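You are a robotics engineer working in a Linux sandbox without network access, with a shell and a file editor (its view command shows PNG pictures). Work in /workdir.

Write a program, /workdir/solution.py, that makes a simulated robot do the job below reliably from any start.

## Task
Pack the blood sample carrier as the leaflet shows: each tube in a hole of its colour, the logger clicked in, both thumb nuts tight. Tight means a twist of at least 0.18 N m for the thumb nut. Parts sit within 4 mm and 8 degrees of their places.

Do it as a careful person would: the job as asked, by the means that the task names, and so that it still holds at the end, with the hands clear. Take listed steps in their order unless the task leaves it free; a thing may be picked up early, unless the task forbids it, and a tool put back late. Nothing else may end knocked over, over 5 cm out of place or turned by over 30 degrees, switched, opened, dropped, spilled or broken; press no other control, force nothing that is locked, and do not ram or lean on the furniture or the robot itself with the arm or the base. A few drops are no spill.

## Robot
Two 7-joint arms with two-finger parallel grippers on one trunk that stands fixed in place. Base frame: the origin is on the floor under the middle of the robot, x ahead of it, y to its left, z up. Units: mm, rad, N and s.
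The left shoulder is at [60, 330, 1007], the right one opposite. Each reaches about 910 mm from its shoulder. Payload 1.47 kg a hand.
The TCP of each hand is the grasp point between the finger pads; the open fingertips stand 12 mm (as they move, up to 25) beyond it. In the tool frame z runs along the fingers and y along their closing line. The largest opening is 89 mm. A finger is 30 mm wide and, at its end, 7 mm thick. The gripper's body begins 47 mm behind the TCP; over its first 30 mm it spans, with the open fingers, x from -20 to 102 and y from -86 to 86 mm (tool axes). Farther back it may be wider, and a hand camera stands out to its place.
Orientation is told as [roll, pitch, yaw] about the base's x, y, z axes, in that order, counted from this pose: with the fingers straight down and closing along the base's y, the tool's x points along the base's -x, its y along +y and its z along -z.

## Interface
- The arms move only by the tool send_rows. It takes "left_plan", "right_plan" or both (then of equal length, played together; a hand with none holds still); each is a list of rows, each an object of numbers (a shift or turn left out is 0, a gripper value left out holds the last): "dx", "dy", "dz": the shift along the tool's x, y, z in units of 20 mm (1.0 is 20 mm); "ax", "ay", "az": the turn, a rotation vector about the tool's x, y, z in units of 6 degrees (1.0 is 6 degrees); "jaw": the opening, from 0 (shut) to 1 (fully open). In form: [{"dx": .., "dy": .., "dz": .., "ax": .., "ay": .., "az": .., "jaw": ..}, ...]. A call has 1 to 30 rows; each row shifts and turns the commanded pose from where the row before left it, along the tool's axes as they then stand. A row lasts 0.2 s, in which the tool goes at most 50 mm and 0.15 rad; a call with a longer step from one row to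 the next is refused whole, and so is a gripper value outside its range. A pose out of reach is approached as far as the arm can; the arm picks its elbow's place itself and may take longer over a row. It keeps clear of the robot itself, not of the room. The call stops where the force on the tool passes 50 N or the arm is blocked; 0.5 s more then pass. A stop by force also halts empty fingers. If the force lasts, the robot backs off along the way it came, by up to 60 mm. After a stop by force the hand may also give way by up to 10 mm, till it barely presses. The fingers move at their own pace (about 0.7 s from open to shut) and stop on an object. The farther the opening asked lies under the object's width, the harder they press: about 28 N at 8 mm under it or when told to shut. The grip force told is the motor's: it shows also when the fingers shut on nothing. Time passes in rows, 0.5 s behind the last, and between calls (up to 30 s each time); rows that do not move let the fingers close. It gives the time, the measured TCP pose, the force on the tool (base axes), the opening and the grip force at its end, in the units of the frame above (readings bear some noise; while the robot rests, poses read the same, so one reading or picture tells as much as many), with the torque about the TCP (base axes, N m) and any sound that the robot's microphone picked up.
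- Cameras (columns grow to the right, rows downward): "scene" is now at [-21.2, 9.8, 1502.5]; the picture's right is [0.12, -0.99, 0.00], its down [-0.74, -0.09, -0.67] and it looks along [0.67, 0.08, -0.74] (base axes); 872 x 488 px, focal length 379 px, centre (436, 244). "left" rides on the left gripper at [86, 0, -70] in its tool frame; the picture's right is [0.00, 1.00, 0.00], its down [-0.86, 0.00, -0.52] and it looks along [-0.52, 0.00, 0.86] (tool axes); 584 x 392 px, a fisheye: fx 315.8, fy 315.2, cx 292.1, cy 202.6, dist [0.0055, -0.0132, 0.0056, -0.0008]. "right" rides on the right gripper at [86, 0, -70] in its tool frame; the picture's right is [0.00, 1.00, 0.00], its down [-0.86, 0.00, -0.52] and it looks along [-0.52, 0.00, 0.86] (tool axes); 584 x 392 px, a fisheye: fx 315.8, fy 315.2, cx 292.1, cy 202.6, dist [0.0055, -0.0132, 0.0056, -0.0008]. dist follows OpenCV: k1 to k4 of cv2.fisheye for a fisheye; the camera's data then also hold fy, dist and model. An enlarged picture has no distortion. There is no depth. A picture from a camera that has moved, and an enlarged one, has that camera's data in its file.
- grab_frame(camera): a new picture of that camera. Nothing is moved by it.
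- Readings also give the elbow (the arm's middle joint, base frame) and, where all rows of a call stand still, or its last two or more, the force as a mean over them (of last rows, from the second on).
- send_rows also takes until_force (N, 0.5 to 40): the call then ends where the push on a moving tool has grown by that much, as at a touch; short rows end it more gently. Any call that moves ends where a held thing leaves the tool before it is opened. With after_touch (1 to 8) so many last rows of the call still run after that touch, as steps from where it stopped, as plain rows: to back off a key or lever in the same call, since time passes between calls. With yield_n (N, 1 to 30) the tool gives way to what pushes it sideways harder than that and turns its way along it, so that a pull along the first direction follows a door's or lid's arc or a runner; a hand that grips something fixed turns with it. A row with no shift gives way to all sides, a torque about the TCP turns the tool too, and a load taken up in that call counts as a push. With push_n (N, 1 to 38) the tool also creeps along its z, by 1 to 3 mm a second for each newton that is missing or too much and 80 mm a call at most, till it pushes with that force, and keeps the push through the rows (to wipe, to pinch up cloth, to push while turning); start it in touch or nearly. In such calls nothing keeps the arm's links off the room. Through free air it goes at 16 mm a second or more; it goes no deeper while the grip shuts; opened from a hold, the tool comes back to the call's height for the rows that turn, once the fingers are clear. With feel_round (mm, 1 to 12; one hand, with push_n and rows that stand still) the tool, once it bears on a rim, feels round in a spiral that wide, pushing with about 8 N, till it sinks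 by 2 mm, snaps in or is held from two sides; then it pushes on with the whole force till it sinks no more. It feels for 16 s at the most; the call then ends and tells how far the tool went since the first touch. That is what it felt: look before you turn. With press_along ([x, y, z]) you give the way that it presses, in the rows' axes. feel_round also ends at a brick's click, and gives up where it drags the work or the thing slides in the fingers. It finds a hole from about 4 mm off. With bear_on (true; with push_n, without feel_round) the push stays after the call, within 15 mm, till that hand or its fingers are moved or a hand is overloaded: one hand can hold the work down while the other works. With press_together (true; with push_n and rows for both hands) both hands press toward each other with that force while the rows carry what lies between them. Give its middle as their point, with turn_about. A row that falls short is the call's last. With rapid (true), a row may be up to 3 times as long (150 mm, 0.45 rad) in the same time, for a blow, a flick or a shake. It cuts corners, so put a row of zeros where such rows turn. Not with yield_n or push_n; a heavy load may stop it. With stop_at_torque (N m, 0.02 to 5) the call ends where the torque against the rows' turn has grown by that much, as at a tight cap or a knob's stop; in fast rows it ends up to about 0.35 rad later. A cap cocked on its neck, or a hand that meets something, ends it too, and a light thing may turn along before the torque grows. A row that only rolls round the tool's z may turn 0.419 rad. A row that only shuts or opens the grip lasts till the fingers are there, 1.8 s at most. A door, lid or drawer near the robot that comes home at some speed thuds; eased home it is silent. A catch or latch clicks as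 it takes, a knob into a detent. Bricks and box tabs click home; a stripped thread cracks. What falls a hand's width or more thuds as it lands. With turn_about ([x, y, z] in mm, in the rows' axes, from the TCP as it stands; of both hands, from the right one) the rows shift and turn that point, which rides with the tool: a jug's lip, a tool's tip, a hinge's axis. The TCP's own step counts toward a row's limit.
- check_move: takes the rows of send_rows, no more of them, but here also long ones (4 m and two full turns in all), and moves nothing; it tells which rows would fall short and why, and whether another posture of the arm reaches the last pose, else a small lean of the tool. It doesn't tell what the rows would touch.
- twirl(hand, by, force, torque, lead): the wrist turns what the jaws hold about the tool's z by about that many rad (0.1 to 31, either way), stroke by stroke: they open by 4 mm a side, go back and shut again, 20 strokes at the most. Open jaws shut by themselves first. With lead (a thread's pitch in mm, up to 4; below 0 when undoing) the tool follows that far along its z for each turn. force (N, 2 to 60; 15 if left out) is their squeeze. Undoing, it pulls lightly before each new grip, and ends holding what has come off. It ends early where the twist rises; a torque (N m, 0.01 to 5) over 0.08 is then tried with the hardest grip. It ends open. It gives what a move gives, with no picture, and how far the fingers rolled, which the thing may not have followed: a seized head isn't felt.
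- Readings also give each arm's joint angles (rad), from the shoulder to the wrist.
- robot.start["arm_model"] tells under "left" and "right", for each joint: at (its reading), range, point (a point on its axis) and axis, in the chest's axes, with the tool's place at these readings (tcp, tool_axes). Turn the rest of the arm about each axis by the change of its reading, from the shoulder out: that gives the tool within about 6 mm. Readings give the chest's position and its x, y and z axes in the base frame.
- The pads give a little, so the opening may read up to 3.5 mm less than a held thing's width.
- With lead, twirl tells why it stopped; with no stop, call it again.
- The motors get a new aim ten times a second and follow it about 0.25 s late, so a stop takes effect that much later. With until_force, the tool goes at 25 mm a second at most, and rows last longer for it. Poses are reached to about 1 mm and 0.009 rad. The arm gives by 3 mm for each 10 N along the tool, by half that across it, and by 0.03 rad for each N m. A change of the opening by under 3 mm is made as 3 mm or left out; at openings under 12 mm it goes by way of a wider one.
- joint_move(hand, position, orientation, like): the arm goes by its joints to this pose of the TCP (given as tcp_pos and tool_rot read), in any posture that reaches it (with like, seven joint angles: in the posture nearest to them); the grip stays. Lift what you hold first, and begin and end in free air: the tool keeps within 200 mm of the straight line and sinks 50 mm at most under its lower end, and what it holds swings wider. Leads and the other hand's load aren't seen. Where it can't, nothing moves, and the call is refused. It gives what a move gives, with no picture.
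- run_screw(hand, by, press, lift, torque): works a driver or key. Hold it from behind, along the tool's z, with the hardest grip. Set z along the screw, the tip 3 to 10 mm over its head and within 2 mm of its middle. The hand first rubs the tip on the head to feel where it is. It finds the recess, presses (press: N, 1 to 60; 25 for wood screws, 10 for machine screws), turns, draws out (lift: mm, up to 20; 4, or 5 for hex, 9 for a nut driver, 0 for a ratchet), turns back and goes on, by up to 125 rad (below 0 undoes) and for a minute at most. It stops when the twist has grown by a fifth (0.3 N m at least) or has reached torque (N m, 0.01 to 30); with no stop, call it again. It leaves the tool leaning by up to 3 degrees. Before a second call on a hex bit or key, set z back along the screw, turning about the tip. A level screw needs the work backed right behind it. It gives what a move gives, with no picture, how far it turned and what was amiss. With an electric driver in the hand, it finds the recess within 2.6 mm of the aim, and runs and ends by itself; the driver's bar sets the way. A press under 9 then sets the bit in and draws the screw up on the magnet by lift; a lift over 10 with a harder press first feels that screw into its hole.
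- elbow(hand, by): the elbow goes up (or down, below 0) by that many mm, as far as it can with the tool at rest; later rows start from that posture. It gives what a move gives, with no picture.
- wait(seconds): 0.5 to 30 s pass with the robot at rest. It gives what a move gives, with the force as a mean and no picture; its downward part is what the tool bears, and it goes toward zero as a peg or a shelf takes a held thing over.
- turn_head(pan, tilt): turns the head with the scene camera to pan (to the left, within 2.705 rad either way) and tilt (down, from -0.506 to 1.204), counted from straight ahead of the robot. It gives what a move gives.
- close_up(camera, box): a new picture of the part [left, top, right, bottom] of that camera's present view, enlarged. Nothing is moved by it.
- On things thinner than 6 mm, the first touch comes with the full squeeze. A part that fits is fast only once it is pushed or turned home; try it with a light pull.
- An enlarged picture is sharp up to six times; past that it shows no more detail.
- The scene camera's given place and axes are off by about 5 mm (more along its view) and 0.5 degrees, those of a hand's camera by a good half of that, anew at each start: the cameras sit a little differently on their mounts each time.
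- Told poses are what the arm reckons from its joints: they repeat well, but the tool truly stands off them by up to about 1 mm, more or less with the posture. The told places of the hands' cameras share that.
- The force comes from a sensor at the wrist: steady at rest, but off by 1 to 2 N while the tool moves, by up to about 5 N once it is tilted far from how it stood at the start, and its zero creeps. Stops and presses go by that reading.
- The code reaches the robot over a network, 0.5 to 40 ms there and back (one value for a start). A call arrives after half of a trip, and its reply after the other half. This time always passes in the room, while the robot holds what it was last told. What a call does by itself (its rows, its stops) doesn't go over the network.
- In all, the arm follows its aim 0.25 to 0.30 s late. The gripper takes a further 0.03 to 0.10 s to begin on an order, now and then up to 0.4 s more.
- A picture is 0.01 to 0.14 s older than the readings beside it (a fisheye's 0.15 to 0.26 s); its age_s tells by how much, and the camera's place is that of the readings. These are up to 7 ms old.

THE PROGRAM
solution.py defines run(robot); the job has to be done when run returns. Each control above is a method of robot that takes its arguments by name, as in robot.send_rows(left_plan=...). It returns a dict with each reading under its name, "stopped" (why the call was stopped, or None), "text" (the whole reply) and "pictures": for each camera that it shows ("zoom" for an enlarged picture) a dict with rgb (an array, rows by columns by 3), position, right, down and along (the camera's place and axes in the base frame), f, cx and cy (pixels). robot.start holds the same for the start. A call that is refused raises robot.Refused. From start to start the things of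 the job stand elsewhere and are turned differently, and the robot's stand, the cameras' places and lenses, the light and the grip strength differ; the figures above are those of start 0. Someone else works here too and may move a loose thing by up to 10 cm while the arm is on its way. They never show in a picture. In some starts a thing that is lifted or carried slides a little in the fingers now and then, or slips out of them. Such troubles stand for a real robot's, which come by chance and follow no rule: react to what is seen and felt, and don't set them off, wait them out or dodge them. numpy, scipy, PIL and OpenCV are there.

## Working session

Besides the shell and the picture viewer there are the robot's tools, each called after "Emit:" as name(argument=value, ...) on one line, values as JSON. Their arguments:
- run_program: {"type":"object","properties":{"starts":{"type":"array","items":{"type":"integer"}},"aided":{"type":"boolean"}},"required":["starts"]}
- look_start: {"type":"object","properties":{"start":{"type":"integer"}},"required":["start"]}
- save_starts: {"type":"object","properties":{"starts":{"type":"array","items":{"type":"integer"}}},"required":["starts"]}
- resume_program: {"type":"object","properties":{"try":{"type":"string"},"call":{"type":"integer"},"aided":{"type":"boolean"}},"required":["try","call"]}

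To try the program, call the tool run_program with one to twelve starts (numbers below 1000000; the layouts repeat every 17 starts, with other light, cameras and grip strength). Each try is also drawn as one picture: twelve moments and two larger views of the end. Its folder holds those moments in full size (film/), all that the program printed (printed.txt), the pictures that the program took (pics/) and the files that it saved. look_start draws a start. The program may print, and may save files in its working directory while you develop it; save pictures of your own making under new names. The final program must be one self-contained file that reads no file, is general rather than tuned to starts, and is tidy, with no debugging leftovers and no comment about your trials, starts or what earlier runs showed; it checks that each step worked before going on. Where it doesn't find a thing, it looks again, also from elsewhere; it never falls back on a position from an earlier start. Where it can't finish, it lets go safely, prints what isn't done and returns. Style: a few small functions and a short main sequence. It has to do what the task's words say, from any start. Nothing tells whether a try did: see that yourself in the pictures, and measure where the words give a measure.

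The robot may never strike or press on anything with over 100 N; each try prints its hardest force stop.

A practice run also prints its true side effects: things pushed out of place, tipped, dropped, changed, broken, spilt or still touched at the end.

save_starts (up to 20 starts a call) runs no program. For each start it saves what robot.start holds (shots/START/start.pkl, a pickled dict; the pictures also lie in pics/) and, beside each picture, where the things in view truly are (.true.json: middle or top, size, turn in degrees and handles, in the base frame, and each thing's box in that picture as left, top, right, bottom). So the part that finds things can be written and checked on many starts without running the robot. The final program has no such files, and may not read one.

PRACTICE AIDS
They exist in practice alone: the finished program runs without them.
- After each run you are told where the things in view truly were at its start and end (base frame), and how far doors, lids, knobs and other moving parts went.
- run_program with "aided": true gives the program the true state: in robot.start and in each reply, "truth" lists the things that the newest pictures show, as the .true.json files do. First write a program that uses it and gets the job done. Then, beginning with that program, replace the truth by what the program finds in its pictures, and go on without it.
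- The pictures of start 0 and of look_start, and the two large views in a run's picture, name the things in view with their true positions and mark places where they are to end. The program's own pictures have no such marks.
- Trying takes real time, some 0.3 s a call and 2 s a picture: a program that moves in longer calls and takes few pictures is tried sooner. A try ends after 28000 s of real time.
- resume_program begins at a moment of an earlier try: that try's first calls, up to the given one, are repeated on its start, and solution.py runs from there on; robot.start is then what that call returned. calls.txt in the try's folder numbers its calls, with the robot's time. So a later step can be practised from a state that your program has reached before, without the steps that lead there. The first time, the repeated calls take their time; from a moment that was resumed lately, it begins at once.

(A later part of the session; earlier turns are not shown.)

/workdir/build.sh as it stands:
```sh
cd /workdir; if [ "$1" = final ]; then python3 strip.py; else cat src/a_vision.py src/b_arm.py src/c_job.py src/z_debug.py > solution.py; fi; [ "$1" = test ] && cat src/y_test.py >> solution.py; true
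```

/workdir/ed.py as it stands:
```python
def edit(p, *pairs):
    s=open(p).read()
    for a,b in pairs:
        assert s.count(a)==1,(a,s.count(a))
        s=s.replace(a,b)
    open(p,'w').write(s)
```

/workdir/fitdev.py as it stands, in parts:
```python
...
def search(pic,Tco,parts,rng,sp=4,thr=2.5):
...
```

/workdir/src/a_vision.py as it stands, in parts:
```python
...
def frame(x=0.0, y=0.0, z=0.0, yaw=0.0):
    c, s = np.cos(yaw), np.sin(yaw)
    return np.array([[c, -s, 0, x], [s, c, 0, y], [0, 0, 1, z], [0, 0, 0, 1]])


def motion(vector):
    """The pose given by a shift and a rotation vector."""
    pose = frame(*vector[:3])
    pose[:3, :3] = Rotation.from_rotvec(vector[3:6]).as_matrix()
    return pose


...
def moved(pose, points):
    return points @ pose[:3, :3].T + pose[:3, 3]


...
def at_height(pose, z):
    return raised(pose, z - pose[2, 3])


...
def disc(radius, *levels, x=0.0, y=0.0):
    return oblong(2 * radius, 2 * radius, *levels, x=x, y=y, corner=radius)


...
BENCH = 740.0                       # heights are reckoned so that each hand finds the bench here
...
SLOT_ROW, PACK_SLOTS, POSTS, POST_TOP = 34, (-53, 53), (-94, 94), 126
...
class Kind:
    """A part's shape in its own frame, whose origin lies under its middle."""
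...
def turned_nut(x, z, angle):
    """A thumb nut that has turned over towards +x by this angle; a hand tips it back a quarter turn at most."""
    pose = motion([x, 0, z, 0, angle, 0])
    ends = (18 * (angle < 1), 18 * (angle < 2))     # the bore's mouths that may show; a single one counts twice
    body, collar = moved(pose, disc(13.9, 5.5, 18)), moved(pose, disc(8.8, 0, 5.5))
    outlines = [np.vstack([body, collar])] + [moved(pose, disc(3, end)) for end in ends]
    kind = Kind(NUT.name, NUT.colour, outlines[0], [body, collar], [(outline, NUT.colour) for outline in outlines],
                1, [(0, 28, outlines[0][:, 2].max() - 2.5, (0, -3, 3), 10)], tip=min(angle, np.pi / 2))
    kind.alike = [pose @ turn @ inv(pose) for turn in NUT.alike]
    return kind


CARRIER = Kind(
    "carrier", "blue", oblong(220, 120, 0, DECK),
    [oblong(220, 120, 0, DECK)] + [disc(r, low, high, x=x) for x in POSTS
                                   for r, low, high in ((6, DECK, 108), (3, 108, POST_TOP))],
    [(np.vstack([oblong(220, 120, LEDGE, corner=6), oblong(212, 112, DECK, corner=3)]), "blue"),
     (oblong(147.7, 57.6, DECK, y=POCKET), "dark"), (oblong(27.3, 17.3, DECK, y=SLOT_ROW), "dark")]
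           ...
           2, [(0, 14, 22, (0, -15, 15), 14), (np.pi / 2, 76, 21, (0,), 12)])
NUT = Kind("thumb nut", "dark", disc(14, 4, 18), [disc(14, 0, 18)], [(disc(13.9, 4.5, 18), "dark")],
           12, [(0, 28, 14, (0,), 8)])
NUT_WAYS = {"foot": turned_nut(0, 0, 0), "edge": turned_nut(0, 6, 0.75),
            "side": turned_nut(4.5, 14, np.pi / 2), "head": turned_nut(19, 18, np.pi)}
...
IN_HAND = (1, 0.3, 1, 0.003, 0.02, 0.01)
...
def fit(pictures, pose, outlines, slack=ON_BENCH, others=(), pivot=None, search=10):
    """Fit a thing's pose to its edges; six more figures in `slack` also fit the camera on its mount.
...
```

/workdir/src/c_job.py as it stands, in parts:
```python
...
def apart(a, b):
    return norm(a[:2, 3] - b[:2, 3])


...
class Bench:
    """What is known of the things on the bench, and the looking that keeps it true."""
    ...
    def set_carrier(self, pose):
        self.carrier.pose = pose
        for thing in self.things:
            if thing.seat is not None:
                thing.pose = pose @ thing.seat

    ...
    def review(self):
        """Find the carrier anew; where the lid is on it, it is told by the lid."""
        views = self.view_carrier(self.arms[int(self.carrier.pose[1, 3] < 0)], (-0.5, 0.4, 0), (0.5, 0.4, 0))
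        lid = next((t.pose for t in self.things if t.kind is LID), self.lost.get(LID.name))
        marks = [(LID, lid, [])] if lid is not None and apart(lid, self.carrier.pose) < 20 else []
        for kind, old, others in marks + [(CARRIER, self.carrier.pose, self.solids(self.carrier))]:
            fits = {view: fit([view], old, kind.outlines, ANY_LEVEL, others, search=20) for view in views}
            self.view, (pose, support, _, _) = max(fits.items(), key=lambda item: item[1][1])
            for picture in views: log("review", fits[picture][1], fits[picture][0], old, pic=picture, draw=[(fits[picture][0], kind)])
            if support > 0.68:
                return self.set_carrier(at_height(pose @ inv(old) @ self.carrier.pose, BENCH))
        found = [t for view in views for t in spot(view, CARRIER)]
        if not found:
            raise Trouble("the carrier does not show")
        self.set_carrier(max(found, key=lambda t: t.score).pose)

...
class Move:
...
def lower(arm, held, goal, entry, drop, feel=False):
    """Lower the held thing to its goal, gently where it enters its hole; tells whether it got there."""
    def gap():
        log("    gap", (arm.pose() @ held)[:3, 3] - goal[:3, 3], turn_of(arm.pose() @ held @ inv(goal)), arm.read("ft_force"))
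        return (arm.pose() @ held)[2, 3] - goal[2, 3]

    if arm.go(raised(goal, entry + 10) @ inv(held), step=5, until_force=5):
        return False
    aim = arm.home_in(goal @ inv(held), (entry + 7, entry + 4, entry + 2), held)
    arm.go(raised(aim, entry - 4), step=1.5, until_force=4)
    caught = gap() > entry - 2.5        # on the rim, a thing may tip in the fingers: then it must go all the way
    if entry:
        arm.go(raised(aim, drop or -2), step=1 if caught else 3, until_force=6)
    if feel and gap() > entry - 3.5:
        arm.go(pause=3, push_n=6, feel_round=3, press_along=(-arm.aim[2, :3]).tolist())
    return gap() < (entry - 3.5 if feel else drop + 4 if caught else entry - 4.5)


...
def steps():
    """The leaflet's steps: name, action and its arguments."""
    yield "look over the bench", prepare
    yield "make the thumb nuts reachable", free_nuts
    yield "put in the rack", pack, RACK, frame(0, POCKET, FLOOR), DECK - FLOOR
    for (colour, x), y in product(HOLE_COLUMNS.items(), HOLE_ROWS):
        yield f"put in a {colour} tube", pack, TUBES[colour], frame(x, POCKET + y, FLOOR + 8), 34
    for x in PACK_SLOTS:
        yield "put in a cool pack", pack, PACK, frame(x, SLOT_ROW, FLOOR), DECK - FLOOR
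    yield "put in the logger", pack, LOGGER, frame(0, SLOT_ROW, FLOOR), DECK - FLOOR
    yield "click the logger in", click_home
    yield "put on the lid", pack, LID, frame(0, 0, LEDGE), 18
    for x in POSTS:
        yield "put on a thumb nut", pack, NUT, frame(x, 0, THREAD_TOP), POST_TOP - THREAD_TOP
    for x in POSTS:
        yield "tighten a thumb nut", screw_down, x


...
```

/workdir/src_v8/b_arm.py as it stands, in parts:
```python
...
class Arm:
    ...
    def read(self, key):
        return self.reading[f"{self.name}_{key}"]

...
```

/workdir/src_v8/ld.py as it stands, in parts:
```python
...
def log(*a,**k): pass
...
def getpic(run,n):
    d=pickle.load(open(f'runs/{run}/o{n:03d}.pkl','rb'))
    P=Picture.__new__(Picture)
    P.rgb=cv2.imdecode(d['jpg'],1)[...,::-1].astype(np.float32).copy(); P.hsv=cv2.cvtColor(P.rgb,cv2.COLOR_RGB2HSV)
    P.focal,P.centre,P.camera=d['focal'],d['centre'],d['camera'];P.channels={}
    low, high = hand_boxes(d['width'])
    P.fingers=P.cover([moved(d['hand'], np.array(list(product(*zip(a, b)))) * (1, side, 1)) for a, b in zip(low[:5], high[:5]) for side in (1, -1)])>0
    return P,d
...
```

```bash
cd /workdir && cat > src/t_nut4.py <<'E'
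exec(open('src/ld.py').read())
import re
data=[]; bench_pics=[]
for run in sorted(glob.glob('runs/06[67]_*')+glob.glob('runs/074_*')):
    txt=open(run+'/log.txt').read()
    for blk in txt.split('##### ')[1:]:
        if not blk.startswith('put on a thumb'): continue
        m=re.search(r'held (\S+) <(\S+) (\S+) (\S+)\|(\S+) (\S+) (\S+)>.*#(\d+)',blk); l=re.search(r'lean (\S+)',blk)
        if not m: continue
        P,d=getpic(run[5:],int(m[8])); pose=d['draw'][0][0]; hand=d['hand']
        delta=motion([*map(float,m.groups()[1:4]),*np.radians(list(map(float,m.groups()[4:7])))])
        held=inv(delta)@inv(hand)@pose
        data.append((P,hand,held,float(l[1]),float(m[1])))
print(len(data))
lean=np.array([d[3] for d in data])
for r,low,extra in ((13.9,4.5,0),(13.9,5.5,0),(13.9,6,0),(13.8,5.5,0),(14,6,0),(13.8,6,0),(13.9,6,1)):
    V=disc(r,low,18)
    if extra: V=np.vstack([V,disc(8.8,0)])
    out=[];sup=[]
    for P,hand,held,_,_ in data:
        pose,s,_,_=fit([P],hand@held,[(V,'dark')],IN_HAND,pivot=hand,search=20)
        out.append((inv(hand)@pose@inv(held))[:3,3]); sup.append(s)
    out=np.array(out)
    print(r,low,extra,'sup',np.mean(sup).round(3),[ (np.median(out[(lean>=a)&(lean<b)],0)[[0,2]].round(1).tolist()) for a,b in ((0,7),(7,17),(17,27),(27,60))],'sd',out.std(0))
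E
python3 src/t_nut4.py
```

```text
73
13.9 4.5 0 sup 0.975 [[-1.3, 0.9], [-0.5, 0.5], [-0.1, -0.0], [0.2, 0.1]] sd [0.57 0.53 0.56]
13.9 5.5 0 sup 0.981 [[0.0, 0.1], [0.4, -0.2], [0.3, -0.4], [0.3, 0.0]] sd [0.41 0.55 0.46]
13.9 6 0 sup 0.98 [[0.8, -0.3], [0.9, -0.6], [0.6, -0.6], [0.3, -0.0]] sd [0.48 0.55 0.44]
13.8 5.5 0 sup 0.977 [[0.4, -0.3], [0.8, -0.7], [0.6, -0.9], [0.5, -0.4]] sd [0.41 0.54 0.48]
14 6 0 sup 0.982 [[0.4, 0.1], [0.5, -0.1], [0.2, -0.2], [0.0, 0.4]] sd [0.46 0.56 0.43]
13.8 6 0 sup 0.976 [[1.2, -0.7], [1.3, -1.0], [0.8, -1.1], [0.5, -0.4]] sd [0.5  0.54 0.46]
13.9 6 1 sup 0.98 [[0.8, -0.3], [0.9, -0.6], [0.6, -0.6], [0.3, -0.0]] sd [0.47 0.55 0.45]
```

```bash
cd /workdir && python3 - <<'E'
from ed import edit
edit('src/a_vision.py',
("""    body, collar = moved(pose, disc(13.9, 5.5, 18)), moved(pose, disc(8.8, 0, 5.5))
""", """    body, collar = moved(pose, NUT_BODY), moved(pose, NUT_COLLAR)
"""),
("""NUT = Kind("thumb nut", "dark", disc(14, 4, 18), [disc(14, 0, 18)], [(disc(13.9, 4.5, 18), "dark")],
           12, [(0, 28, 14, (0,), 8)])
""", """NUT_BODY, NUT_COLLAR = disc(13.9, 5.5, 18), disc(8.8, 0, 5.5)
NUT = Kind("thumb nut", "dark", NUT_BODY, [disc(14, 0, 18)], [(NUT_BODY, "dark")], 12, [(0, 28, 14, (0,), 8)])
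"""))
edit('src/c_job.py',
("""step=1 if caught else 3, until_force=6)""", """step=1 if caught else 3, until_force=10 if feel else 6)"""),
("""    return gap() < (entry - 3.5 if feel else""", """    return gap() < (2.2 if feel else"""),
("""        \"\"\"Find the carrier anew; where the lid is on it, it is told by the lid.\"\"\"""",
 """        \"\"\"Find the carrier anew; where the lid is on it, a shift beyond the lid's play is told by the lid.\"\"\""""),
("""            if support > 0.68:
                return self.set_carrier(at_height(pose @ inv(old) @ self.carrier.pose, BENCH))
""", """            if support > 0.68:
                new = at_height(pose @ inv(old) @ self.carrier.pose, BENCH)
                if kind is CARRIER or max(apart(new @ frame(x), self.carrier.pose @ frame(x)) for x in POSTS) > 2.5:
                    self.set_carrier(new)
                return
"""),
("""        yield "put on a thumb nut", pack""", """        yield "look where the closed carrier stands", Bench.review
        yield "put on a thumb nut", pack"""))
E
sh build.sh final; awk 'length>120 {print FNR": "$0}' solution.py; sh build.sh; grep -h "^review" runs/0{6,7}*/log.txt | grep "76[0-9]\.[0-9]|" | python3 -c "
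import sys,re,numpy as np
for l in list(sys.stdin)[::3][:28]:
    v=list(map(float,re.findall(r'-?\d+\.\d+',l))); print(v[0],round(v[1]-v[7],1),round(v[2]-v[8],1),round(v[6]-v[12],1),end=' | ')"
```

```text
0.86 1.0 -0.4 0.0 | 0.59 -2.5 1.1 -0.8 | 0.58 0.1 0.2 0.0 | 0.51 0.1 -0.1 0.0 | 0.39 -1.3 1.2 -0.7 | 0.88 -0.6 0.8 -0.8 | 0.83 1.3 -1.4 -0.1 | 0.84 -0.6 3.5 0.7 | 0.8 -2.2 5.0 0.1 | 0.81 0.3 0.3 0.2 | 0.82 -0.1 0.0 0.0 | 0.86 -0.1 0.0 0.0 | 0.82 0.2 0.1 0.0 | 0.91 0.1 0.7 0.0 | 0.8 1.7 -4.7 -3.6 | 
```

Emit:
run_program(starts=[216,217,218,219,220,221,222,223,224,225,226,227])

```text
start 216: the program ran to its end; ended at 1107 s after 692 calls; force stops 0; side effects: none; picture: runs/075_start216/film.png
truly, at the start (base frame, mm): sample carrier middle [660.0, 27.0, 803.0], turned -91.0 degrees; white tube rack middle [549.0, 295.0, 761.0], turned -91.0 degrees; carrier lid middle [753.0, -288.0, 796.0], turned 148.0 degrees; purple sample tube middle [661.0, 255.0, 788.0], turned -79.0 degrees; purple sample tube middle [706.0, 222.0, 788.0], turned -79.0 degrees; red sample tube middle [646.0, 333.0, 788.0], turned -29.0 degrees; red sample tube middle [691.0, 301.0, 788.0], turned -29.0 degrees; yellow sample tube middle [669.0, 215.0, 788.0], turned -104.0 degrees; yellow sample tube middle [684.0, 340.0, 788.0], turned -104.0 degrees; green sample tube middle [654.0, 294.0, 788.0], turned -54.0 degrees; green sample tube middle [699.0, 262.0, 788.0], turned -54.0 degrees; cool pack middle [797.0, 126.0, 784.0], turned -96.0 degrees; cool pack middle [546.0, -140.0, 784.0], turned -140.0 degrees; temperature logger middle [563.0, 147.0, 782.0], turned -75.0 degrees; thumb nut middle [522.0, -245.0, 749.0], turned -57.0 degrees; thumb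 nut middle [550.0, 59.0, 749.0], turned -142.0 degrees
truly, at the end (base frame, mm): sample carrier middle [659.0, 27.0, 803.0], turned -91.0 degrees; white tube rack middle [637.0, 27.0, 773.0], turned -90.0 degrees; carrier lid middle [660.0, 27.0, 822.0], turned 89.0 degrees; purple sample tube middle [651.0, 76.0, 802.0], turned -110.0 degrees; purple sample tube middle [623.0, 76.0, 802.0], turned -78.0 degrees; red sample tube middle [651.0, 43.0, 802.0], turned -117.0 degrees; red sample tube middle [623.0, 43.0, 802.0], turned -2.0 degrees; yellow sample tube middle [623.0, 11.0, 802.0], turned -105.0 degrees; yellow sample tube middle [651.0, 12.0, 802.0], turned 164.0 degrees; green sample tube middle [651.0, -21.0, 802.0], turned -145.0 degrees; green sample tube middle [622.0, -20.0, 802.0], turned -57.0 degrees; cool pack middle [694.0, -26.0, 796.0], turned -91.0 degrees; cool pack middle [695.0, 79.0, 796.0], turned -90.0 degrees; temperature logger middle [693.0, 27.0, 794.0], turned -91.0 degrees; thumb nut middle [660.0, 121.0, 860.0], turned -57.0 degrees; thumb nut middle [658.0, -67.0, 860.0], turned 156.0 degrees
The carrier is packed.

start 217: the program ran to its end; ended at 1282 s after 779 calls; force stops 0; side effects: none; picture: runs/075_start217/film.png
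truly, at the start (base frame, mm): sample carrier middle [697.0, -50.0, 803.0], turned 116.0 degrees; white tube rack middle [575.0, 196.0, 761.0], turned 107.0 degrees; carrier lid middle [747.0, -318.0, 796.0], turned -94.0 degrees; purple sample tube middle [690.0, 187.0, 788.0], turned -76.0 degrees; purple sample tube middle [737.0, 157.0, 788.0], turned -76.0 degrees; red sample tube middle [671.0, 264.0, 788.0], turned -26.0 degrees; red sample tube middle [717.0, 235.0, 788.0], turned -26.0 degrees; yellow sample tube middle [700.0, 148.0, 788.0], turned -101.0 degrees; yellow sample tube middle [707.0, 273.0, 788.0], turned -101.0 degrees; green sample tube middle [680.0, 225.0, 788.0], turned -51.0 degrees; green sample tube middle [727.0, 196.0, 788.0], turned -51.0 degrees; cool pack middle [540.0, -243.0, 784.0], turned 121.0 degrees; cool pack middle [626.0, -403.0, 784.0], turned 9.0 degrees; temperature logger middle [556.0, 7.0, 782.0], turned -113.0 degrees; thumb nut middle [530.0, 82.0, 749.0], turned 65.0 degrees; thumb nut middle [624.0, -222.0, 749.0], turned 103.0 degrees
truly, at the end (base frame, mm): sample carrier middle [696.0, -50.0, 803.0], turned 115.0 degrees; white tube rack middle [715.0, -41.0, 773.0], turned 114.0 degrees; carrier lid middle [696.0, -51.0, 822.0], turned -65.0 degrees; purple sample tube middle [723.0, -90.0, 802.0], turned -106.0 degrees; purple sample tube middle [748.0, -79.0, 802.0], turned -82.0 degrees; red sample tube middle [709.0, -62.0, 802.0], turned -93.0 degrees; red sample tube middle [735.0, -50.0, 802.0], turned -25.0 degrees; yellow sample tube middle [722.0, -20.0, 802.0], turned -111.0 degrees; yellow sample tube middle [696.0, -32.0, 802.0], turned -156.0 degrees; green sample tube middle [683.0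, -3.0, 802.0], turned -117.0 degrees; green sample tube middle [709.0, 8.0, 802.0], turned -21.0 degrees; cool pack middle [687.0, -113.0, 796.0], turned 114.0 degrees; cool pack middle [643.0, -16.0, 796.0], turned 115.0 degrees; temperature logger middle [665.0, -65.0, 794.0], turned 115.0 degrees; thumb nut middle [656.0, 35.0, 860.0], turned -11.0 degrees; thumb nut middle [735.0, -136.0, 860.0], turned 93.0 degrees
The carrier is packed.

start 218: the program ran to its end; ended at 1132 s after 722 calls; force stops 0; side effects: none; picture: runs/075_start218/film.png
truly, at the start (base frame, mm): sample carrier middle [675.0, 88.0, 803.0], turned -92.0 degrees; white tube rack middle [639.0, 327.0, 761.0], turned 63.0 degrees; carrier lid middle [663.0, -157.0, 796.0], turned -88.0 degrees; purple sample tube middle [740.0, 307.0, 788.0], turned -92.0 degrees; purple sample tube middle [777.0, 265.0, 788.0], turned -92.0 degrees; red sample tube middle [744.0, 387.0, 788.0], turned -42.0 degrees; red sample tube middle [780.0, 345.0, 788.0], turned -42.0 degrees; yellow sample tube middle [739.0, 267.0, 788.0], turned -117.0 degrees; yellow sample tube middle [782.0, 385.0, 788.0], turned -117.0 degrees; green sample tube middle [742.0, 347.0, 788.0], turned -67.0 degrees; green sample tube middle [778.0, 305.0, 788.0], turned -67.0 degrees; cool pack middle [549.0, -16.0, 784.0], turned -153.0 degrees; cool pack middle [547.0, -123.0, 784.0], turned 106.0 degrees; temperature logger middle [525.0, 62.0, 782.0], turned -111.0 degrees; thumb nut middle [781.0, 113.0, 749.0], turned -143.0 degrees; thumb nut middle [607.0, -311.0, 749.0], turned 23.0 degrees
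truly, at the end (base frame, mm): sample carrier middle [675.0, 88.0, 803.0], turned -92.0 degrees; white tube rack middle [652.0, 89.0, 773.0], turned -92.0 degrees; carrier lid middle [675.0, 89.0, 822.0], turned -92.0 degrees; purple sample tube middle [668.0, 137.0, 802.0], turned -61.0 degrees; purple sample tube middle [640.0, 138.0, 802.0], turned -93.0 degrees; red sample tube middle [667.0, 105.0, 802.0], turned -134.0 degrees; red sample tube middle [639.0, 105.0, 802.0], turned -50.0 degrees; yellow sample tube middle [666.0, 73.0, 802.0], turned 153.0 degrees; yellow sample tube middle [637.0, 73.0, 802.0], turned -112.0 degrees; green sample tube middle [665.0, 41.0, 802.0], turned -158.0 degrees; green sample tube middle [638.0, 42.0, 802.0], turned -69.0 degrees; cool pack middle [711.0, 139.0, 796.0], turned -92.0 degrees; cool pack middle [707.0, 33.0, 796.0], turned 88.0 degrees; temperature logger middle [709.0, 87.0, 794.0], turned -91.0 degrees; thumb nut middle [678.0, 182.0, 860.0], turned 125.0 degrees; thumb nut middle [671.0, -6.0, 860.0], turned 12.0 degrees
The carrier is packed.

start 219: the program ran to its end; ended at 1211 s after 780 calls; force stops 0; side effects: none; picture: runs/075_start219/film.png
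truly, at the start (base frame, mm): sample carrier middle [730.0, -60.0, 803.0], turned -107.0 degrees; white tube rack middle [609.0, 286.0, 761.0], turned 86.0 degrees; carrier lid middle [753.0, -349.0, 796.0], turned 170.0 degrees; purple sample tube middle [722.0, 214.0, 788.0], turned -69.0 degrees; purple sample tube middle [772.0, 190.0, 788.0], turned -69.0 degrees; red sample tube middle [693.0, 288.0, 788.0], turned -19.0 degrees; red sample tube middle [743.0, 265.0, 788.0], turned -19.0 degrees; yellow sample tube middle [736.0, 176.0, 788.0], turned -94.0 degrees; yellow sample tube middle [728.0, 302.0, 788.0], turned -94.0 degrees; green sample tube middle [707.0, 251.0, 788.0], turned -44.0 degrees; green sample tube middle [757.0, 227.0, 788.0], turned -44.0 degrees; cool pack middle [589.0, -105.0, 784.0], turned -29.0 degrees; cool pack middle [589.0, -229.0, 784.0], turned -106.0 degrees; temperature logger middle [530.0, 76.0, 782.0], turned -108.0 degrees; thumb nut middle [588.0, -341.0, 749.0], turned 1.0 degrees; thumb nut middle [550.0, -160.0, 749.0], turned -3.0 degrees
truly, at the end (base frame, mm): sample carrier middle [730.0, -59.0, 803.0], turned -107.0 degrees; white tube rack middle [709.0, -53.0, 773.0], turned -107.0 degrees; carrier lid middle [730.0, -60.0, 822.0], turned -107.0 degrees; purple sample tube middle [737.0, -12.0, 802.0], turned -111.0 degrees; purple sample tube middle [710.0, -3.0, 802.0], turned -56.0 degrees; red sample tube middle [728.0, -42.0, 802.0], turned -42.0 degrees; red sample tube middle [700.0, -34.0, 802.0], turned -60.0 degrees; yellow sample tube middle [691.0, -65.0, 802.0], turned -85.0 degrees; yellow sample tube middle [718.0, -73.0, 802.0], turned -106.0 degrees; green sample tube middle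 [709.0, -103.0, 802.0], turned -62.0 degrees; green sample tube middle [682.0, -95.0, 802.0], turned -62.0 degrees; cool pack middle [747.0, -119.0, 796.0], turned -107.0 degrees; cool pack middle [778.0, -18.0, 796.0], turned -106.0 degrees; temperature logger middle [762.0, -69.0, 794.0], turned -106.0 degrees; thumb nut middle [703.0, -149.0, 860.0], turned -5.0 degrees; thumb nut middle [757.0, 31.0, 860.0], turned -29.0 degrees
The carrier is packed.

start 220: the program ran to its end; ended at 1198 s after 787 calls; force stops 0; side effects: none; picture: runs/075_start220/film.png
truly, at the start (base frame, mm): sample carrier middle [725.0, 94.0, 803.0], turned -99.0 degrees; white tube rack middle [564.0, 338.0, 761.0], turned 72.0 degrees; carrier lid middle [757.0, -190.0, 796.0], turned 89.0 degrees; purple sample tube middle [695.0, 313.0, 788.0], turned -97.0 degrees; purple sample tube middle [728.0, 268.0, 788.0], turned -97.0 degrees; red sample tube middle [704.0, 392.0, 788.0], turned -47.0 degrees; red sample tube middle [738.0, 348.0, 788.0], turned -47.0 degrees; yellow sample tube middle [691.0, 273.0, 788.0], turned -122.0 degrees; yellow sample tube middle [742.0, 388.0, 788.0], turned -122.0 degrees; green sample tube middle [700.0, 352.0, 788.0], turned -72.0 degrees; green sample tube middle [733.0, 308.0, 788.0], turned -72.0 degrees; cool pack middle [562.0, -13.0, 784.0], turned -15.0 degrees; cool pack middle [655.0, -85.0, 784.0], turned 119.0 degrees; temperature logger middle [579.0, 186.0, 782.0], turned -83.0 degrees; thumb nut middle [548.0, 113.0, 749.0], turned -22.0 degrees; thumb nut middle [570.0, -306.0, 749.0], turned 85.0 degrees
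truly, at the end (base frame, mm): sample carrier middle [723.0, 95.0, 803.0], turned -99.0 degrees; white tube rack middle [701.0, 98.0, 773.0], turned -99.0 degrees; carrier lid middle [724.0, 95.0, 822.0], turned 81.0 degrees; purple sample tube middle [695.0, 148.0, 802.0], turned -107.0 degrees; purple sample tube middle [722.0, 143.0, 802.0], turned -74.0 degrees; red sample tube middle [717.0, 112.0, 802.0], turned -54.0 degrees; red sample tube middle [689.0, 116.0, 802.0], turned -54.0 degrees; yellow sample tube middle [685.0, 85.0, 802.0], turned -130.0 degrees; yellow sample tube middle [713.0, 81.0, 802.0], turned -129.0 degrees; green sample tube middle [680.0, 53.0, 802.0], turned -74.0 degrees; green sample tube middle [708.0, 49.0, 802.0], turned -77.0 degrees; cool pack middle [765.0, 142.0, 796.0], turned 81.0 degrees; cool pack middle [749.0, 38.0, 796.0], turned 81.0 degrees; temperature logger middle [756.0, 90.0, 794.0], turned -100.0 degrees; thumb nut middle [737.0, 188.0, 860.0], turned 20.0 degrees; thumb nut middle [709.0, 2.0, 860.0], turned 77.0 degrees
Trouble (put on a thumb nut): the thumb nut is not where it was
The carrier is packed.

start 221: the program ran to its end; ended at 1261 s after 811 calls; force stops 0; side effects: none; picture: runs/075_start221/film.png
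truly, at the start (base frame, mm): sample carrier middle [732.0, 102.0, 803.0], turned -106.0 degrees; white tube rack middle [687.0, 485.0, 761.0], turned 174.0 degrees; carrier lid middle [676.0, -179.0, 796.0], turned -95.0 degrees; purple sample tube middle [694.0, 307.0, 788.0], turned -89.0 degrees; purple sample tube middle [732.0, 268.0, 788.0], turned -89.0 degrees; red sample tube middle [692.0, 387.0, 788.0], turned -39.0 degrees; red sample tube middle [731.0, 348.0, 788.0], turned -39.0 degrees; yellow sample tube middle [694.0, 267.0, 788.0], turned -114.0 degrees; yellow sample tube middle [730.0, 388.0, 788.0], turned -114.0 degrees; green sample tube middle [693.0, 347.0, 788.0], turned -64.0 degrees; green sample tube middle [732.0, 308.0, 788.0], turned -64.0 degrees; cool pack middle [790.0, -83.0, 784.0], turned -69.0 degrees; cool pack middle [561.0, -113.0, 784.0], turned 114.0 degrees; temperature logger middle [578.0, 92.0, 782.0], turned -103.0 degrees; thumb nut middle [541.0, -240.0, 749.0], turned 73.0 degrees; thumb nut middle [526.0, 134.0, 749.0], turned -121.0 degrees
truly, at the end (base frame, mm): sample carrier middle [730.0, 103.0, 803.0], turned -107.0 degrees; white tube rack middle [709.0, 111.0, 773.0], turned -107.0 degrees; carrier lid middle [731.0, 104.0, 822.0], turned -107.0 degrees; purple sample tube middle [711.0, 161.0, 802.0], turned -104.0 degrees; purple sample tube middle [737.0, 152.0, 802.0], turned -70.0 degrees; red sample tube middle [728.0, 122.0, 802.0], turned 1.0 degrees; red sample tube middle [701.0, 130.0, 802.0], turned -61.0 degrees; yellow sample tube middle [718.0, 91.0, 802.0], turned -128.0 degrees; yellow sample tube middle [691.0, 100.0, 802.0], turned -130.0 degrees; green sample tube middle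 [682.0, 69.0, 802.0], turned -80.0 degrees; green sample tube middle [708.0, 61.0, 802.0], turned -88.0 degrees; cool pack middle [748.0, 43.0, 796.0], turned -108.0 degrees; cool pack middle [779.0, 144.0, 796.0], turned 73.0 degrees; temperature logger middle [763.0, 93.0, 794.0], turned -108.0 degrees; thumb nut middle [702.0, 14.0, 860.0], turned 111.0 degrees; thumb nut middle [758.0, 193.0, 860.0], turned -138.0 degrees
Trouble (put on the lid): the lid is not where it was
The carrier is packed.

start 222: the program ran to its end; ended at 706 s after 597 calls; force stops 0; side effects: none; picture: runs/075_start222/film.png
truly, at the start (base frame, mm): sample carrier middle [702.0, -89.0, 803.0], turned -95.0 degrees; white tube rack middle [598.0, 179.0, 761.0], turned -78.0 degrees; carrier lid middle [691.0, -401.0, 796.0], turned 109.0 degrees; purple sample tube middle [685.0, 120.0, 788.0], turned -90.0 degrees; purple sample tube middle [723.0, 80.0, 788.0], turned -90.0 degrees; red sample tube middle [685.0, 200.0, 788.0], turned -40.0 degrees; red sample tube middle [723.0, 160.0, 788.0], turned -40.0 degrees; yellow sample tube middle [685.0, 80.0, 788.0], turned -115.0 degrees; yellow sample tube middle [723.0, 200.0, 788.0], turned -115.0 degrees; green sample tube middle [685.0, 160.0, 788.0], turned -65.0 degrees; green sample tube middle [723.0, 120.0, 788.0], turned -65.0 degrees; cool pack middle [562.0, -198.0, 784.0], turned -48.0 degrees; cool pack middle [555.0, -361.0, 784.0], turned 107.0 degrees; temperature logger middle [618.0, 59.0, 782.0], turned -79.0 degrees; thumb nut middle [797.0, 109.0, 749.0], turned 133.0 degrees; thumb nut middle [585.0, 2.0, 749.0], turned -46.0 degrees
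truly, at the end (base frame, mm): sample carrier middle [702.0, -89.0, 803.0], turned -95.0 degrees; white tube rack middle [681.0, -87.0, 773.0], turned -95.0 degrees; carrier lid middle [691.0, -401.0, 796.0], turned 109.0 degrees; purple sample tube middle [671.0, -38.0, 802.0], turned -97.0 degrees; purple sample tube middle [699.0, -41.0, 802.0], turned -95.0 degrees; red sample tube middle [697.0, -72.0, 802.0], turned -15.0 degrees; red sample tube middle [668.0, -70.0, 802.0], turned -53.0 degrees; yellow sample tube middle [694.0, -104.0, 802.0], turned -59.0 degrees; yellow sample tube middle [666.0, -102.0, 802.0], turned -116.0 degrees; green sample tube middle [691.0, -136.0, 802.0], turned -11.0 degrees; green sample tube middle [663.0, -134.0, 802.0], turned -64.0 degrees; cool pack middle [741.0, -39.0, 796.0], turned -95.0 degrees; cool pack middle [540.0, -314.0, 772.0], turned -68.0 degrees; temperature logger middle [618.0, 59.0, 782.0], turned -79.0 degrees; thumb nut middle [797.0, 109.0, 749.0], turned 133.0 degrees; thumb nut middle [585.0, 2.0, 749.0], turned -46.0 degrees
Trouble (put in a cool pack): stopped in row 5 (right hand): the held thing left the tool; the commanded pose is now the measured one
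Trouble (put in a cool pack): the cool pack is not where it was
Trouble (put in a cool pack): the cool pack is not in the grip
Trouble (put in a cool pack): the cool pack is not where it was
Trouble (put in a cool pack): the cool pack is not where it was
Trouble (put in a cool pack): the cool pack is not in the grip
Not done: put in a cool pack; put in the logger; click the logger in; put on the lid; look where the closed carrier stands; put on a thumb nut; look where the closed carrier stands; put on a thumb nut; tighten a thumb nut; tighten a thumb nut

start 223: the program ran to its end; ended at 1138 s after 749 calls; force stops 0; side effects: none; picture: runs/075_start223/film.png
truly, at the start (base frame, mm): sample carrier middle [696.0, 58.0, 803.0], turned 3.0 degrees; white tube rack middle [576.0, 285.0, 761.0], turned -90.0 degrees; carrier lid middle [724.0, -228.0, 796.0], turned -109.0 degrees; purple sample tube middle [663.0, 355.0, 788.0], turned -105.0 degrees; purple sample tube middle [689.0, 306.0, 788.0], turned -105.0 degrees; red sample tube middle [684.0, 432.0, 788.0], turned -55.0 degrees; red sample tube middle [710.0, 384.0, 788.0], turned -55.0 degrees; yellow sample tube middle [652.0, 317.0, 788.0], turned -130.0 degrees; yellow sample tube middle [720.0, 422.0, 788.0], turned -130.0 degrees; green sample tube middle [673.0, 394.0, 788.0], turned -80.0 degrees; green sample tube middle [699.0, 345.0, 788.0], turned -80.0 degrees; cool pack middle [530.0, -28.0, 784.0], turned 107.0 degrees; cool pack middle [573.0, -277.0, 784.0], turned -120.0 degrees; temperature logger middle [675.0, 196.0, 782.0], turned -126.0 degrees; thumb nut middle [548.0, 151.0, 749.0], turned 126.0 degrees; thumb nut middle [547.0, -111.0, 749.0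], turned 96.0 degrees
truly, at the end (base frame, mm): sample carrier middle [696.0, 59.0, 803.0], turned 3.0 degrees; white tube rack middle [697.0, 37.0, 773.0], turned 3.0 degrees; carrier lid middle [697.0, 58.0, 822.0], turned -177.0 degrees; purple sample tube middle [648.0, 49.0, 802.0], turned -164.0 degrees; purple sample tube middle [650.0, 21.0, 802.0], turned 171.0 degrees; red sample tube middle [680.0, 50.0, 802.0], turned -51.0 degrees; red sample tube middle [682.0, 22.0, 802.0], turned -50.0 degrees; yellow sample tube middle [712.0, 52.0, 802.0], turned -127.0 degrees; yellow sample tube middle [714.0, 24.0, 802.0], turned -132.0 degrees; green sample tube middle [746.0, 26.0, 802.0], turned -80.0 degrees; green sample tube middle [745.0, 54.0, 802.0], turned -78.0 degrees; cool pack middle [642.0, 90.0, 796.0], turned 3.0 degrees; cool pack middle [748.0, 96.0, 796.0], turned -177.0 degrees; temperature logger middle [695.0, 93.0, 794.0], turned 3.0 degrees; thumb nut middle [790.0, 64.0, 860.0], turned 130.0 degrees; thumb nut middle [602.0, 54.0, 860.0], turned 75.0 degrees
The carrier is packed.

start 224: the program ran to its end; ended at 1102 s after 707 calls; force stops 0; side effects: none; picture: runs/075_start224/film.png
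truly, at the start (base frame, mm): sample carrier middle [714.0, 9.0, 803.0], turned -95.0 degrees; white tube rack middle [594.0, 365.0, 761.0], turned 112.0 degrees; carrier lid middle [743.0, -261.0, 796.0], turned -100.0 degrees; purple sample tube middle [703.0, 248.0, 788.0], turned -79.0 degrees; purple sample tube middle [747.0, 216.0, 788.0], turned -79.0 degrees; red sample tube middle [688.0, 327.0, 788.0], turned -29.0 degrees; red sample tube middle [733.0, 294.0, 788.0], turned -29.0 degrees; yellow sample tube middle [710.0, 209.0, 788.0], turned -104.0 degrees; yellow sample tube middle [725.0, 334.0, 788.0], turned -104.0 degrees; green sample tube middle [695.0, 287.0, 788.0], turned -54.0 degrees; green sample tube middle [740.0, 255.0, 788.0], turned -54.0 degrees; cool pack middle [568.0, -166.0, 784.0], turned 115.0 degrees; cool pack middle [586.0, -380.0, 784.0], turned -68.0 degrees; temperature logger middle [636.0, 182.0, 782.0], turned -91.0 degrees; thumb nut middle [595.0, 65.0, 749.0], turned 9.0 degrees; thumb nut middle [585.0, 4.0, 749.0], turned 53.0 degrees
truly, at the end (base frame, mm): sample carrier middle [715.0, 10.0, 803.0], turned -95.0 degrees; white tube rack middle [693.0, 12.0, 773.0], turned -95.0 degrees; carrier lid middle [715.0, 10.0, 822.0], turned -95.0 degrees; purple sample tube middle [711.0, 59.0, 802.0], turned -26.0 degrees; purple sample tube middle [683.0, 61.0, 802.0], turned -83.0 degrees; red sample tube middle [708.0, 27.0, 802.0], turned -33.0 degrees; red sample tube middle [680.0, 29.0, 802.0], turned -6.0 degrees; yellow sample tube middle [677.0, -3.0, 802.0], turned -111.0 degrees; yellow sample tube middle [705.0, -5.0, 802.0], turned -114.0 degrees; green sample tube middle [702.0, -37.0, 802.0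], turned -56.0 degrees; green sample tube middle [674.0, -34.0, 802.0], turned -59.0 degrees; cool pack middle [754.0, 60.0, 796.0], turned 85.0 degrees; cool pack middle [744.0, -46.0, 796.0], turned -95.0 degrees; temperature logger middle [749.0, 7.0, 794.0], turned -95.0 degrees; thumb nut middle [707.0, -84.0, 860.0], turned -29.0 degrees; thumb nut middle [723.0, 103.0, 860.0], turned 72.0 degrees
The carrier is packed.

start 225: the program ran to its end; ended at 1160 s after 722 calls; force stops 0; side effects: none; picture: runs/075_start225/film.png
truly, at the start (base frame, mm): sample carrier middle [665.0, -26.0, 803.0], turned -84.0 degrees; white tube rack middle [551.0, 216.0, 761.0], turned 82.0 degrees; carrier lid middle [676.0, -331.0, 796.0], turned 95.0 degrees; purple sample tube middle [718.0, 261.0, 788.0], turned -115.0 degrees; purple sample tube middle [735.0, 208.0, 788.0], turned -115.0 degrees; red sample tube middle [752.0, 333.0, 788.0], turned -65.0 degrees; red sample tube middle [769.0, 281.0, 788.0], turned -65.0 degrees; yellow sample tube middle [701.0, 225.0, 788.0], turned -140.0 degrees; yellow sample tube middle [786.0, 317.0, 788.0], turned -140.0 degrees; green sample tube middle [735.0, 297.0, 788.0], turned -90.0 degrees; green sample tube middle [752.0, 245.0, 788.0], turned -90.0 degrees; cool pack middle [543.0, -398.0, 784.0], turned 125.0 degrees; cool pack middle [537.0, -251.0, 784.0], turned -178.0 degrees; temperature logger middle [527.0, 38.0, 782.0], turned -93.0 degrees; thumb nut middle [561.0, -185.0, 749.0], turned -64.0 degrees; thumb nut middle [787.0, 84.0, 749.0], turned -7.0 degrees
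truly, at the end (base frame, mm): sample carrier middle [664.0, -26.0, 803.0], turned -84.0 degrees; white tube rack middle [642.0, -29.0, 773.0], turned -83.0 degrees; carrier lid middle [664.0, -26.0, 822.0], turned 97.0 degrees; purple sample tube middle [650.0, 21.0, 802.0], turned -138.0 degrees; purple sample tube middle [622.0, 17.0, 802.0], turned -79.0 degrees; red sample tube middle [626.0, -14.0, 802.0], turned -30.0 degrees; red sample tube middle [654.0, -11.0, 802.0], turned -118.0 degrees; yellow sample tube middle [630.0, -46.0, 802.0], turned -131.0 degrees; yellow sample tube middle [657.0, -43.0, 802.0], turned 137.0 degrees; green sample tube middle [661.0, -75.0, 802.0], turned -175.0 degrees; green sample tube middle [633.0, -78.0, 802.0], turned -84.0 degrees; cool pack middle [692.0, 31.0, 796.0], turned 96.0 degrees; cool pack middle [704.0, -74.0, 796.0], turned 96.0 degrees; temperature logger middle [698.0, -22.0, 794.0], turned -84.0 degrees; thumb nut middle [653.0, 68.0, 860.0], turned -62.0 degrees; thumb nut middle [674.0, -119.0, 860.0], turned -56.0 degrees
The carrier is packed.

start 226: the program ran to its end; ended at 1109 s after 722 calls; force stops 0; side effects: none; picture: runs/075_start226/film.png
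truly, at the start (base frame, mm): sample carrier middle [710.0, 8.0, 803.0], turned -80.0 degrees; white tube rack middle [550.0, 279.0, 761.0], turned -80.0 degrees; carrier lid middle [685.0, -393.0, 796.0], turned 167.0 degrees; purple sample tube middle [671.0, 251.0, 788.0], turned -88.0 degrees; purple sample tube middle [711.0, 213.0, 788.0], turned -88.0 degrees; red sample tube middle [668.0, 331.0, 788.0], turned -38.0 degrees; red sample tube middle [708.0, 293.0, 788.0], turned -38.0 degrees; yellow sample tube middle [673.0, 211.0, 788.0], turned -113.0 degrees; yellow sample tube middle [706.0, 333.0, 788.0], turned -113.0 degrees; green sample tube middle [670.0, 291.0, 788.0], turned -63.0 degrees; green sample tube middle [709.0, 253.0, 788.0], turned -63.0 degrees; cool pack middle [559.0, -251.0, 784.0], turned 174.0 degrees; cool pack middle [677.0, -223.0, 784.0], turned -150.0 degrees; temperature logger middle [587.0, 111.0, 782.0], turned -102.0 degrees; thumb nut middle [772.0, -166.0, 749.0], turned -155.0 degrees; thumb nut middle [525.0, 120.0, 749.0], turned -52.0 degrees
truly, at the end (base frame, mm): sample carrier middle [709.0, 8.0, 803.0], turned -80.0 degrees; white tube rack middle [687.0, 4.0, 773.0], turned -79.0 degrees; carrier lid middle [710.0, 9.0, 822.0], turned 100.0 degrees; purple sample tube middle [664.0, 49.0, 802.0], turned -78.0 degrees; purple sample tube middle [692.0, 55.0, 802.0], turned -138.0 degrees; red sample tube middle [698.0, 23.0, 802.0], turned -88.0 degrees; red sample tube middle [670.0, 17.0, 802.0], turned -36.0 degrees; yellow sample tube middle [676.0, -14.0, 802.0], turned -103.0 degrees; yellow sample tube middle [704.0, -8.0, 802.0], turned 167.0 degrees; green sample tube middle [710.0,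 -40.0, 802.0], turned -146.0 degrees; green sample tube middle [682.0, -45.0, 802.0], turned -120.0 degrees; cool pack middle [752.0, -37.0, 796.0], turned 100.0 degrees; cool pack middle [733.0, 67.0, 796.0], turned -80.0 degrees; temperature logger middle [742.0, 14.0, 794.0], turned -80.0 degrees; thumb nut middle [725.0, -84.0, 860.0], turned 147.0 degrees; thumb nut middle [692.0, 101.0, 860.0], turned -37.0 degrees
The carrier is packed.

start 227: the program ran to its end; ended at 1144 s after 735 calls; force stops 0; side effects: none; picture: runs/075_start227/film.png
truly, at the start (base frame, mm): sample carrier middle [682.0, 46.0, 803.0], turned -90.0 degrees; white tube rack middle [560.0, 250.0, 761.0], turned -109.0 degrees; carrier lid middle [696.0, -279.0, 796.0], turned 98.0 degrees; purple sample tube middle [698.0, 278.0, 788.0], turned -127.0 degrees; purple sample tube middle [705.0, 223.0, 788.0], turned -127.0 degrees; red sample tube middle [747.0, 342.0, 788.0], turned -77.0 degrees; red sample tube middle [753.0, 287.0, 788.0], turned -77.0 degrees; yellow sample tube middle [674.0, 246.0, 788.0], turned -152.0 degrees; yellow sample tube middle [777.0, 319.0, 788.0], turned -152.0 degrees; green sample tube middle [723.0, 310.0, 788.0], turned -102.0 degrees; green sample tube middle [729.0, 255.0, 788.0], turned -102.0 degrees; cool pack middle [544.0, -175.0, 784.0], turned 120.0 degrees; cool pack middle [806.0, 4.0, 784.0], turned 96.0 degrees; temperature logger middle [519.0, 83.0, 782.0], turned -82.0 degrees; thumb nut middle [570.0, 33.0, 749.0], turned -115.0 degrees; thumb nut middle [779.0, 122.0, 749.0], turned -122.0 degrees
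truly, at the end (base frame, mm): sample carrier middle [682.0, 46.0, 803.0], turned -91.0 degrees; white tube rack middle [659.0, 45.0, 773.0], turned -91.0 degrees; carrier lid middle [682.0, 45.0, 822.0], turned 90.0 degrees; purple sample tube middle [646.0, 94.0, 802.0], turned -127.0 degrees; purple sample tube middle [674.0, 93.0, 802.0], turned 175.0 degrees; red sample tube middle [673.0, 61.0, 802.0], turned -166.0 degrees; red sample tube middle [646.0, 61.0, 802.0], turned -43.0 degrees; yellow sample tube middle [645.0, 29.0, 802.0], turned -161.0 degrees; yellow sample tube middle [673.0, 29.0, 802.0], turned 117.0 degrees; green sample tube middle [673.0, -3.0, 802.0], turned 169.0 degrees; green sample tube middle [644.0, -3.0, 802.0], turned -106.0 degrees; cool pack middle [717.0, 98.0, 796.0], turned 89.0 degrees; cool pack middle [716.0, -8.0, 796.0], turned 89.0 degrees; temperature logger middle [716.0, 45.0, 794.0], turned -91.0 degrees; thumb nut middle [681.0, -48.0, 860.0], turned -173.0 degrees; thumb nut middle [683.0, 140.0, 860.0], turned -124.0 degrees
The carrier is packed.
```

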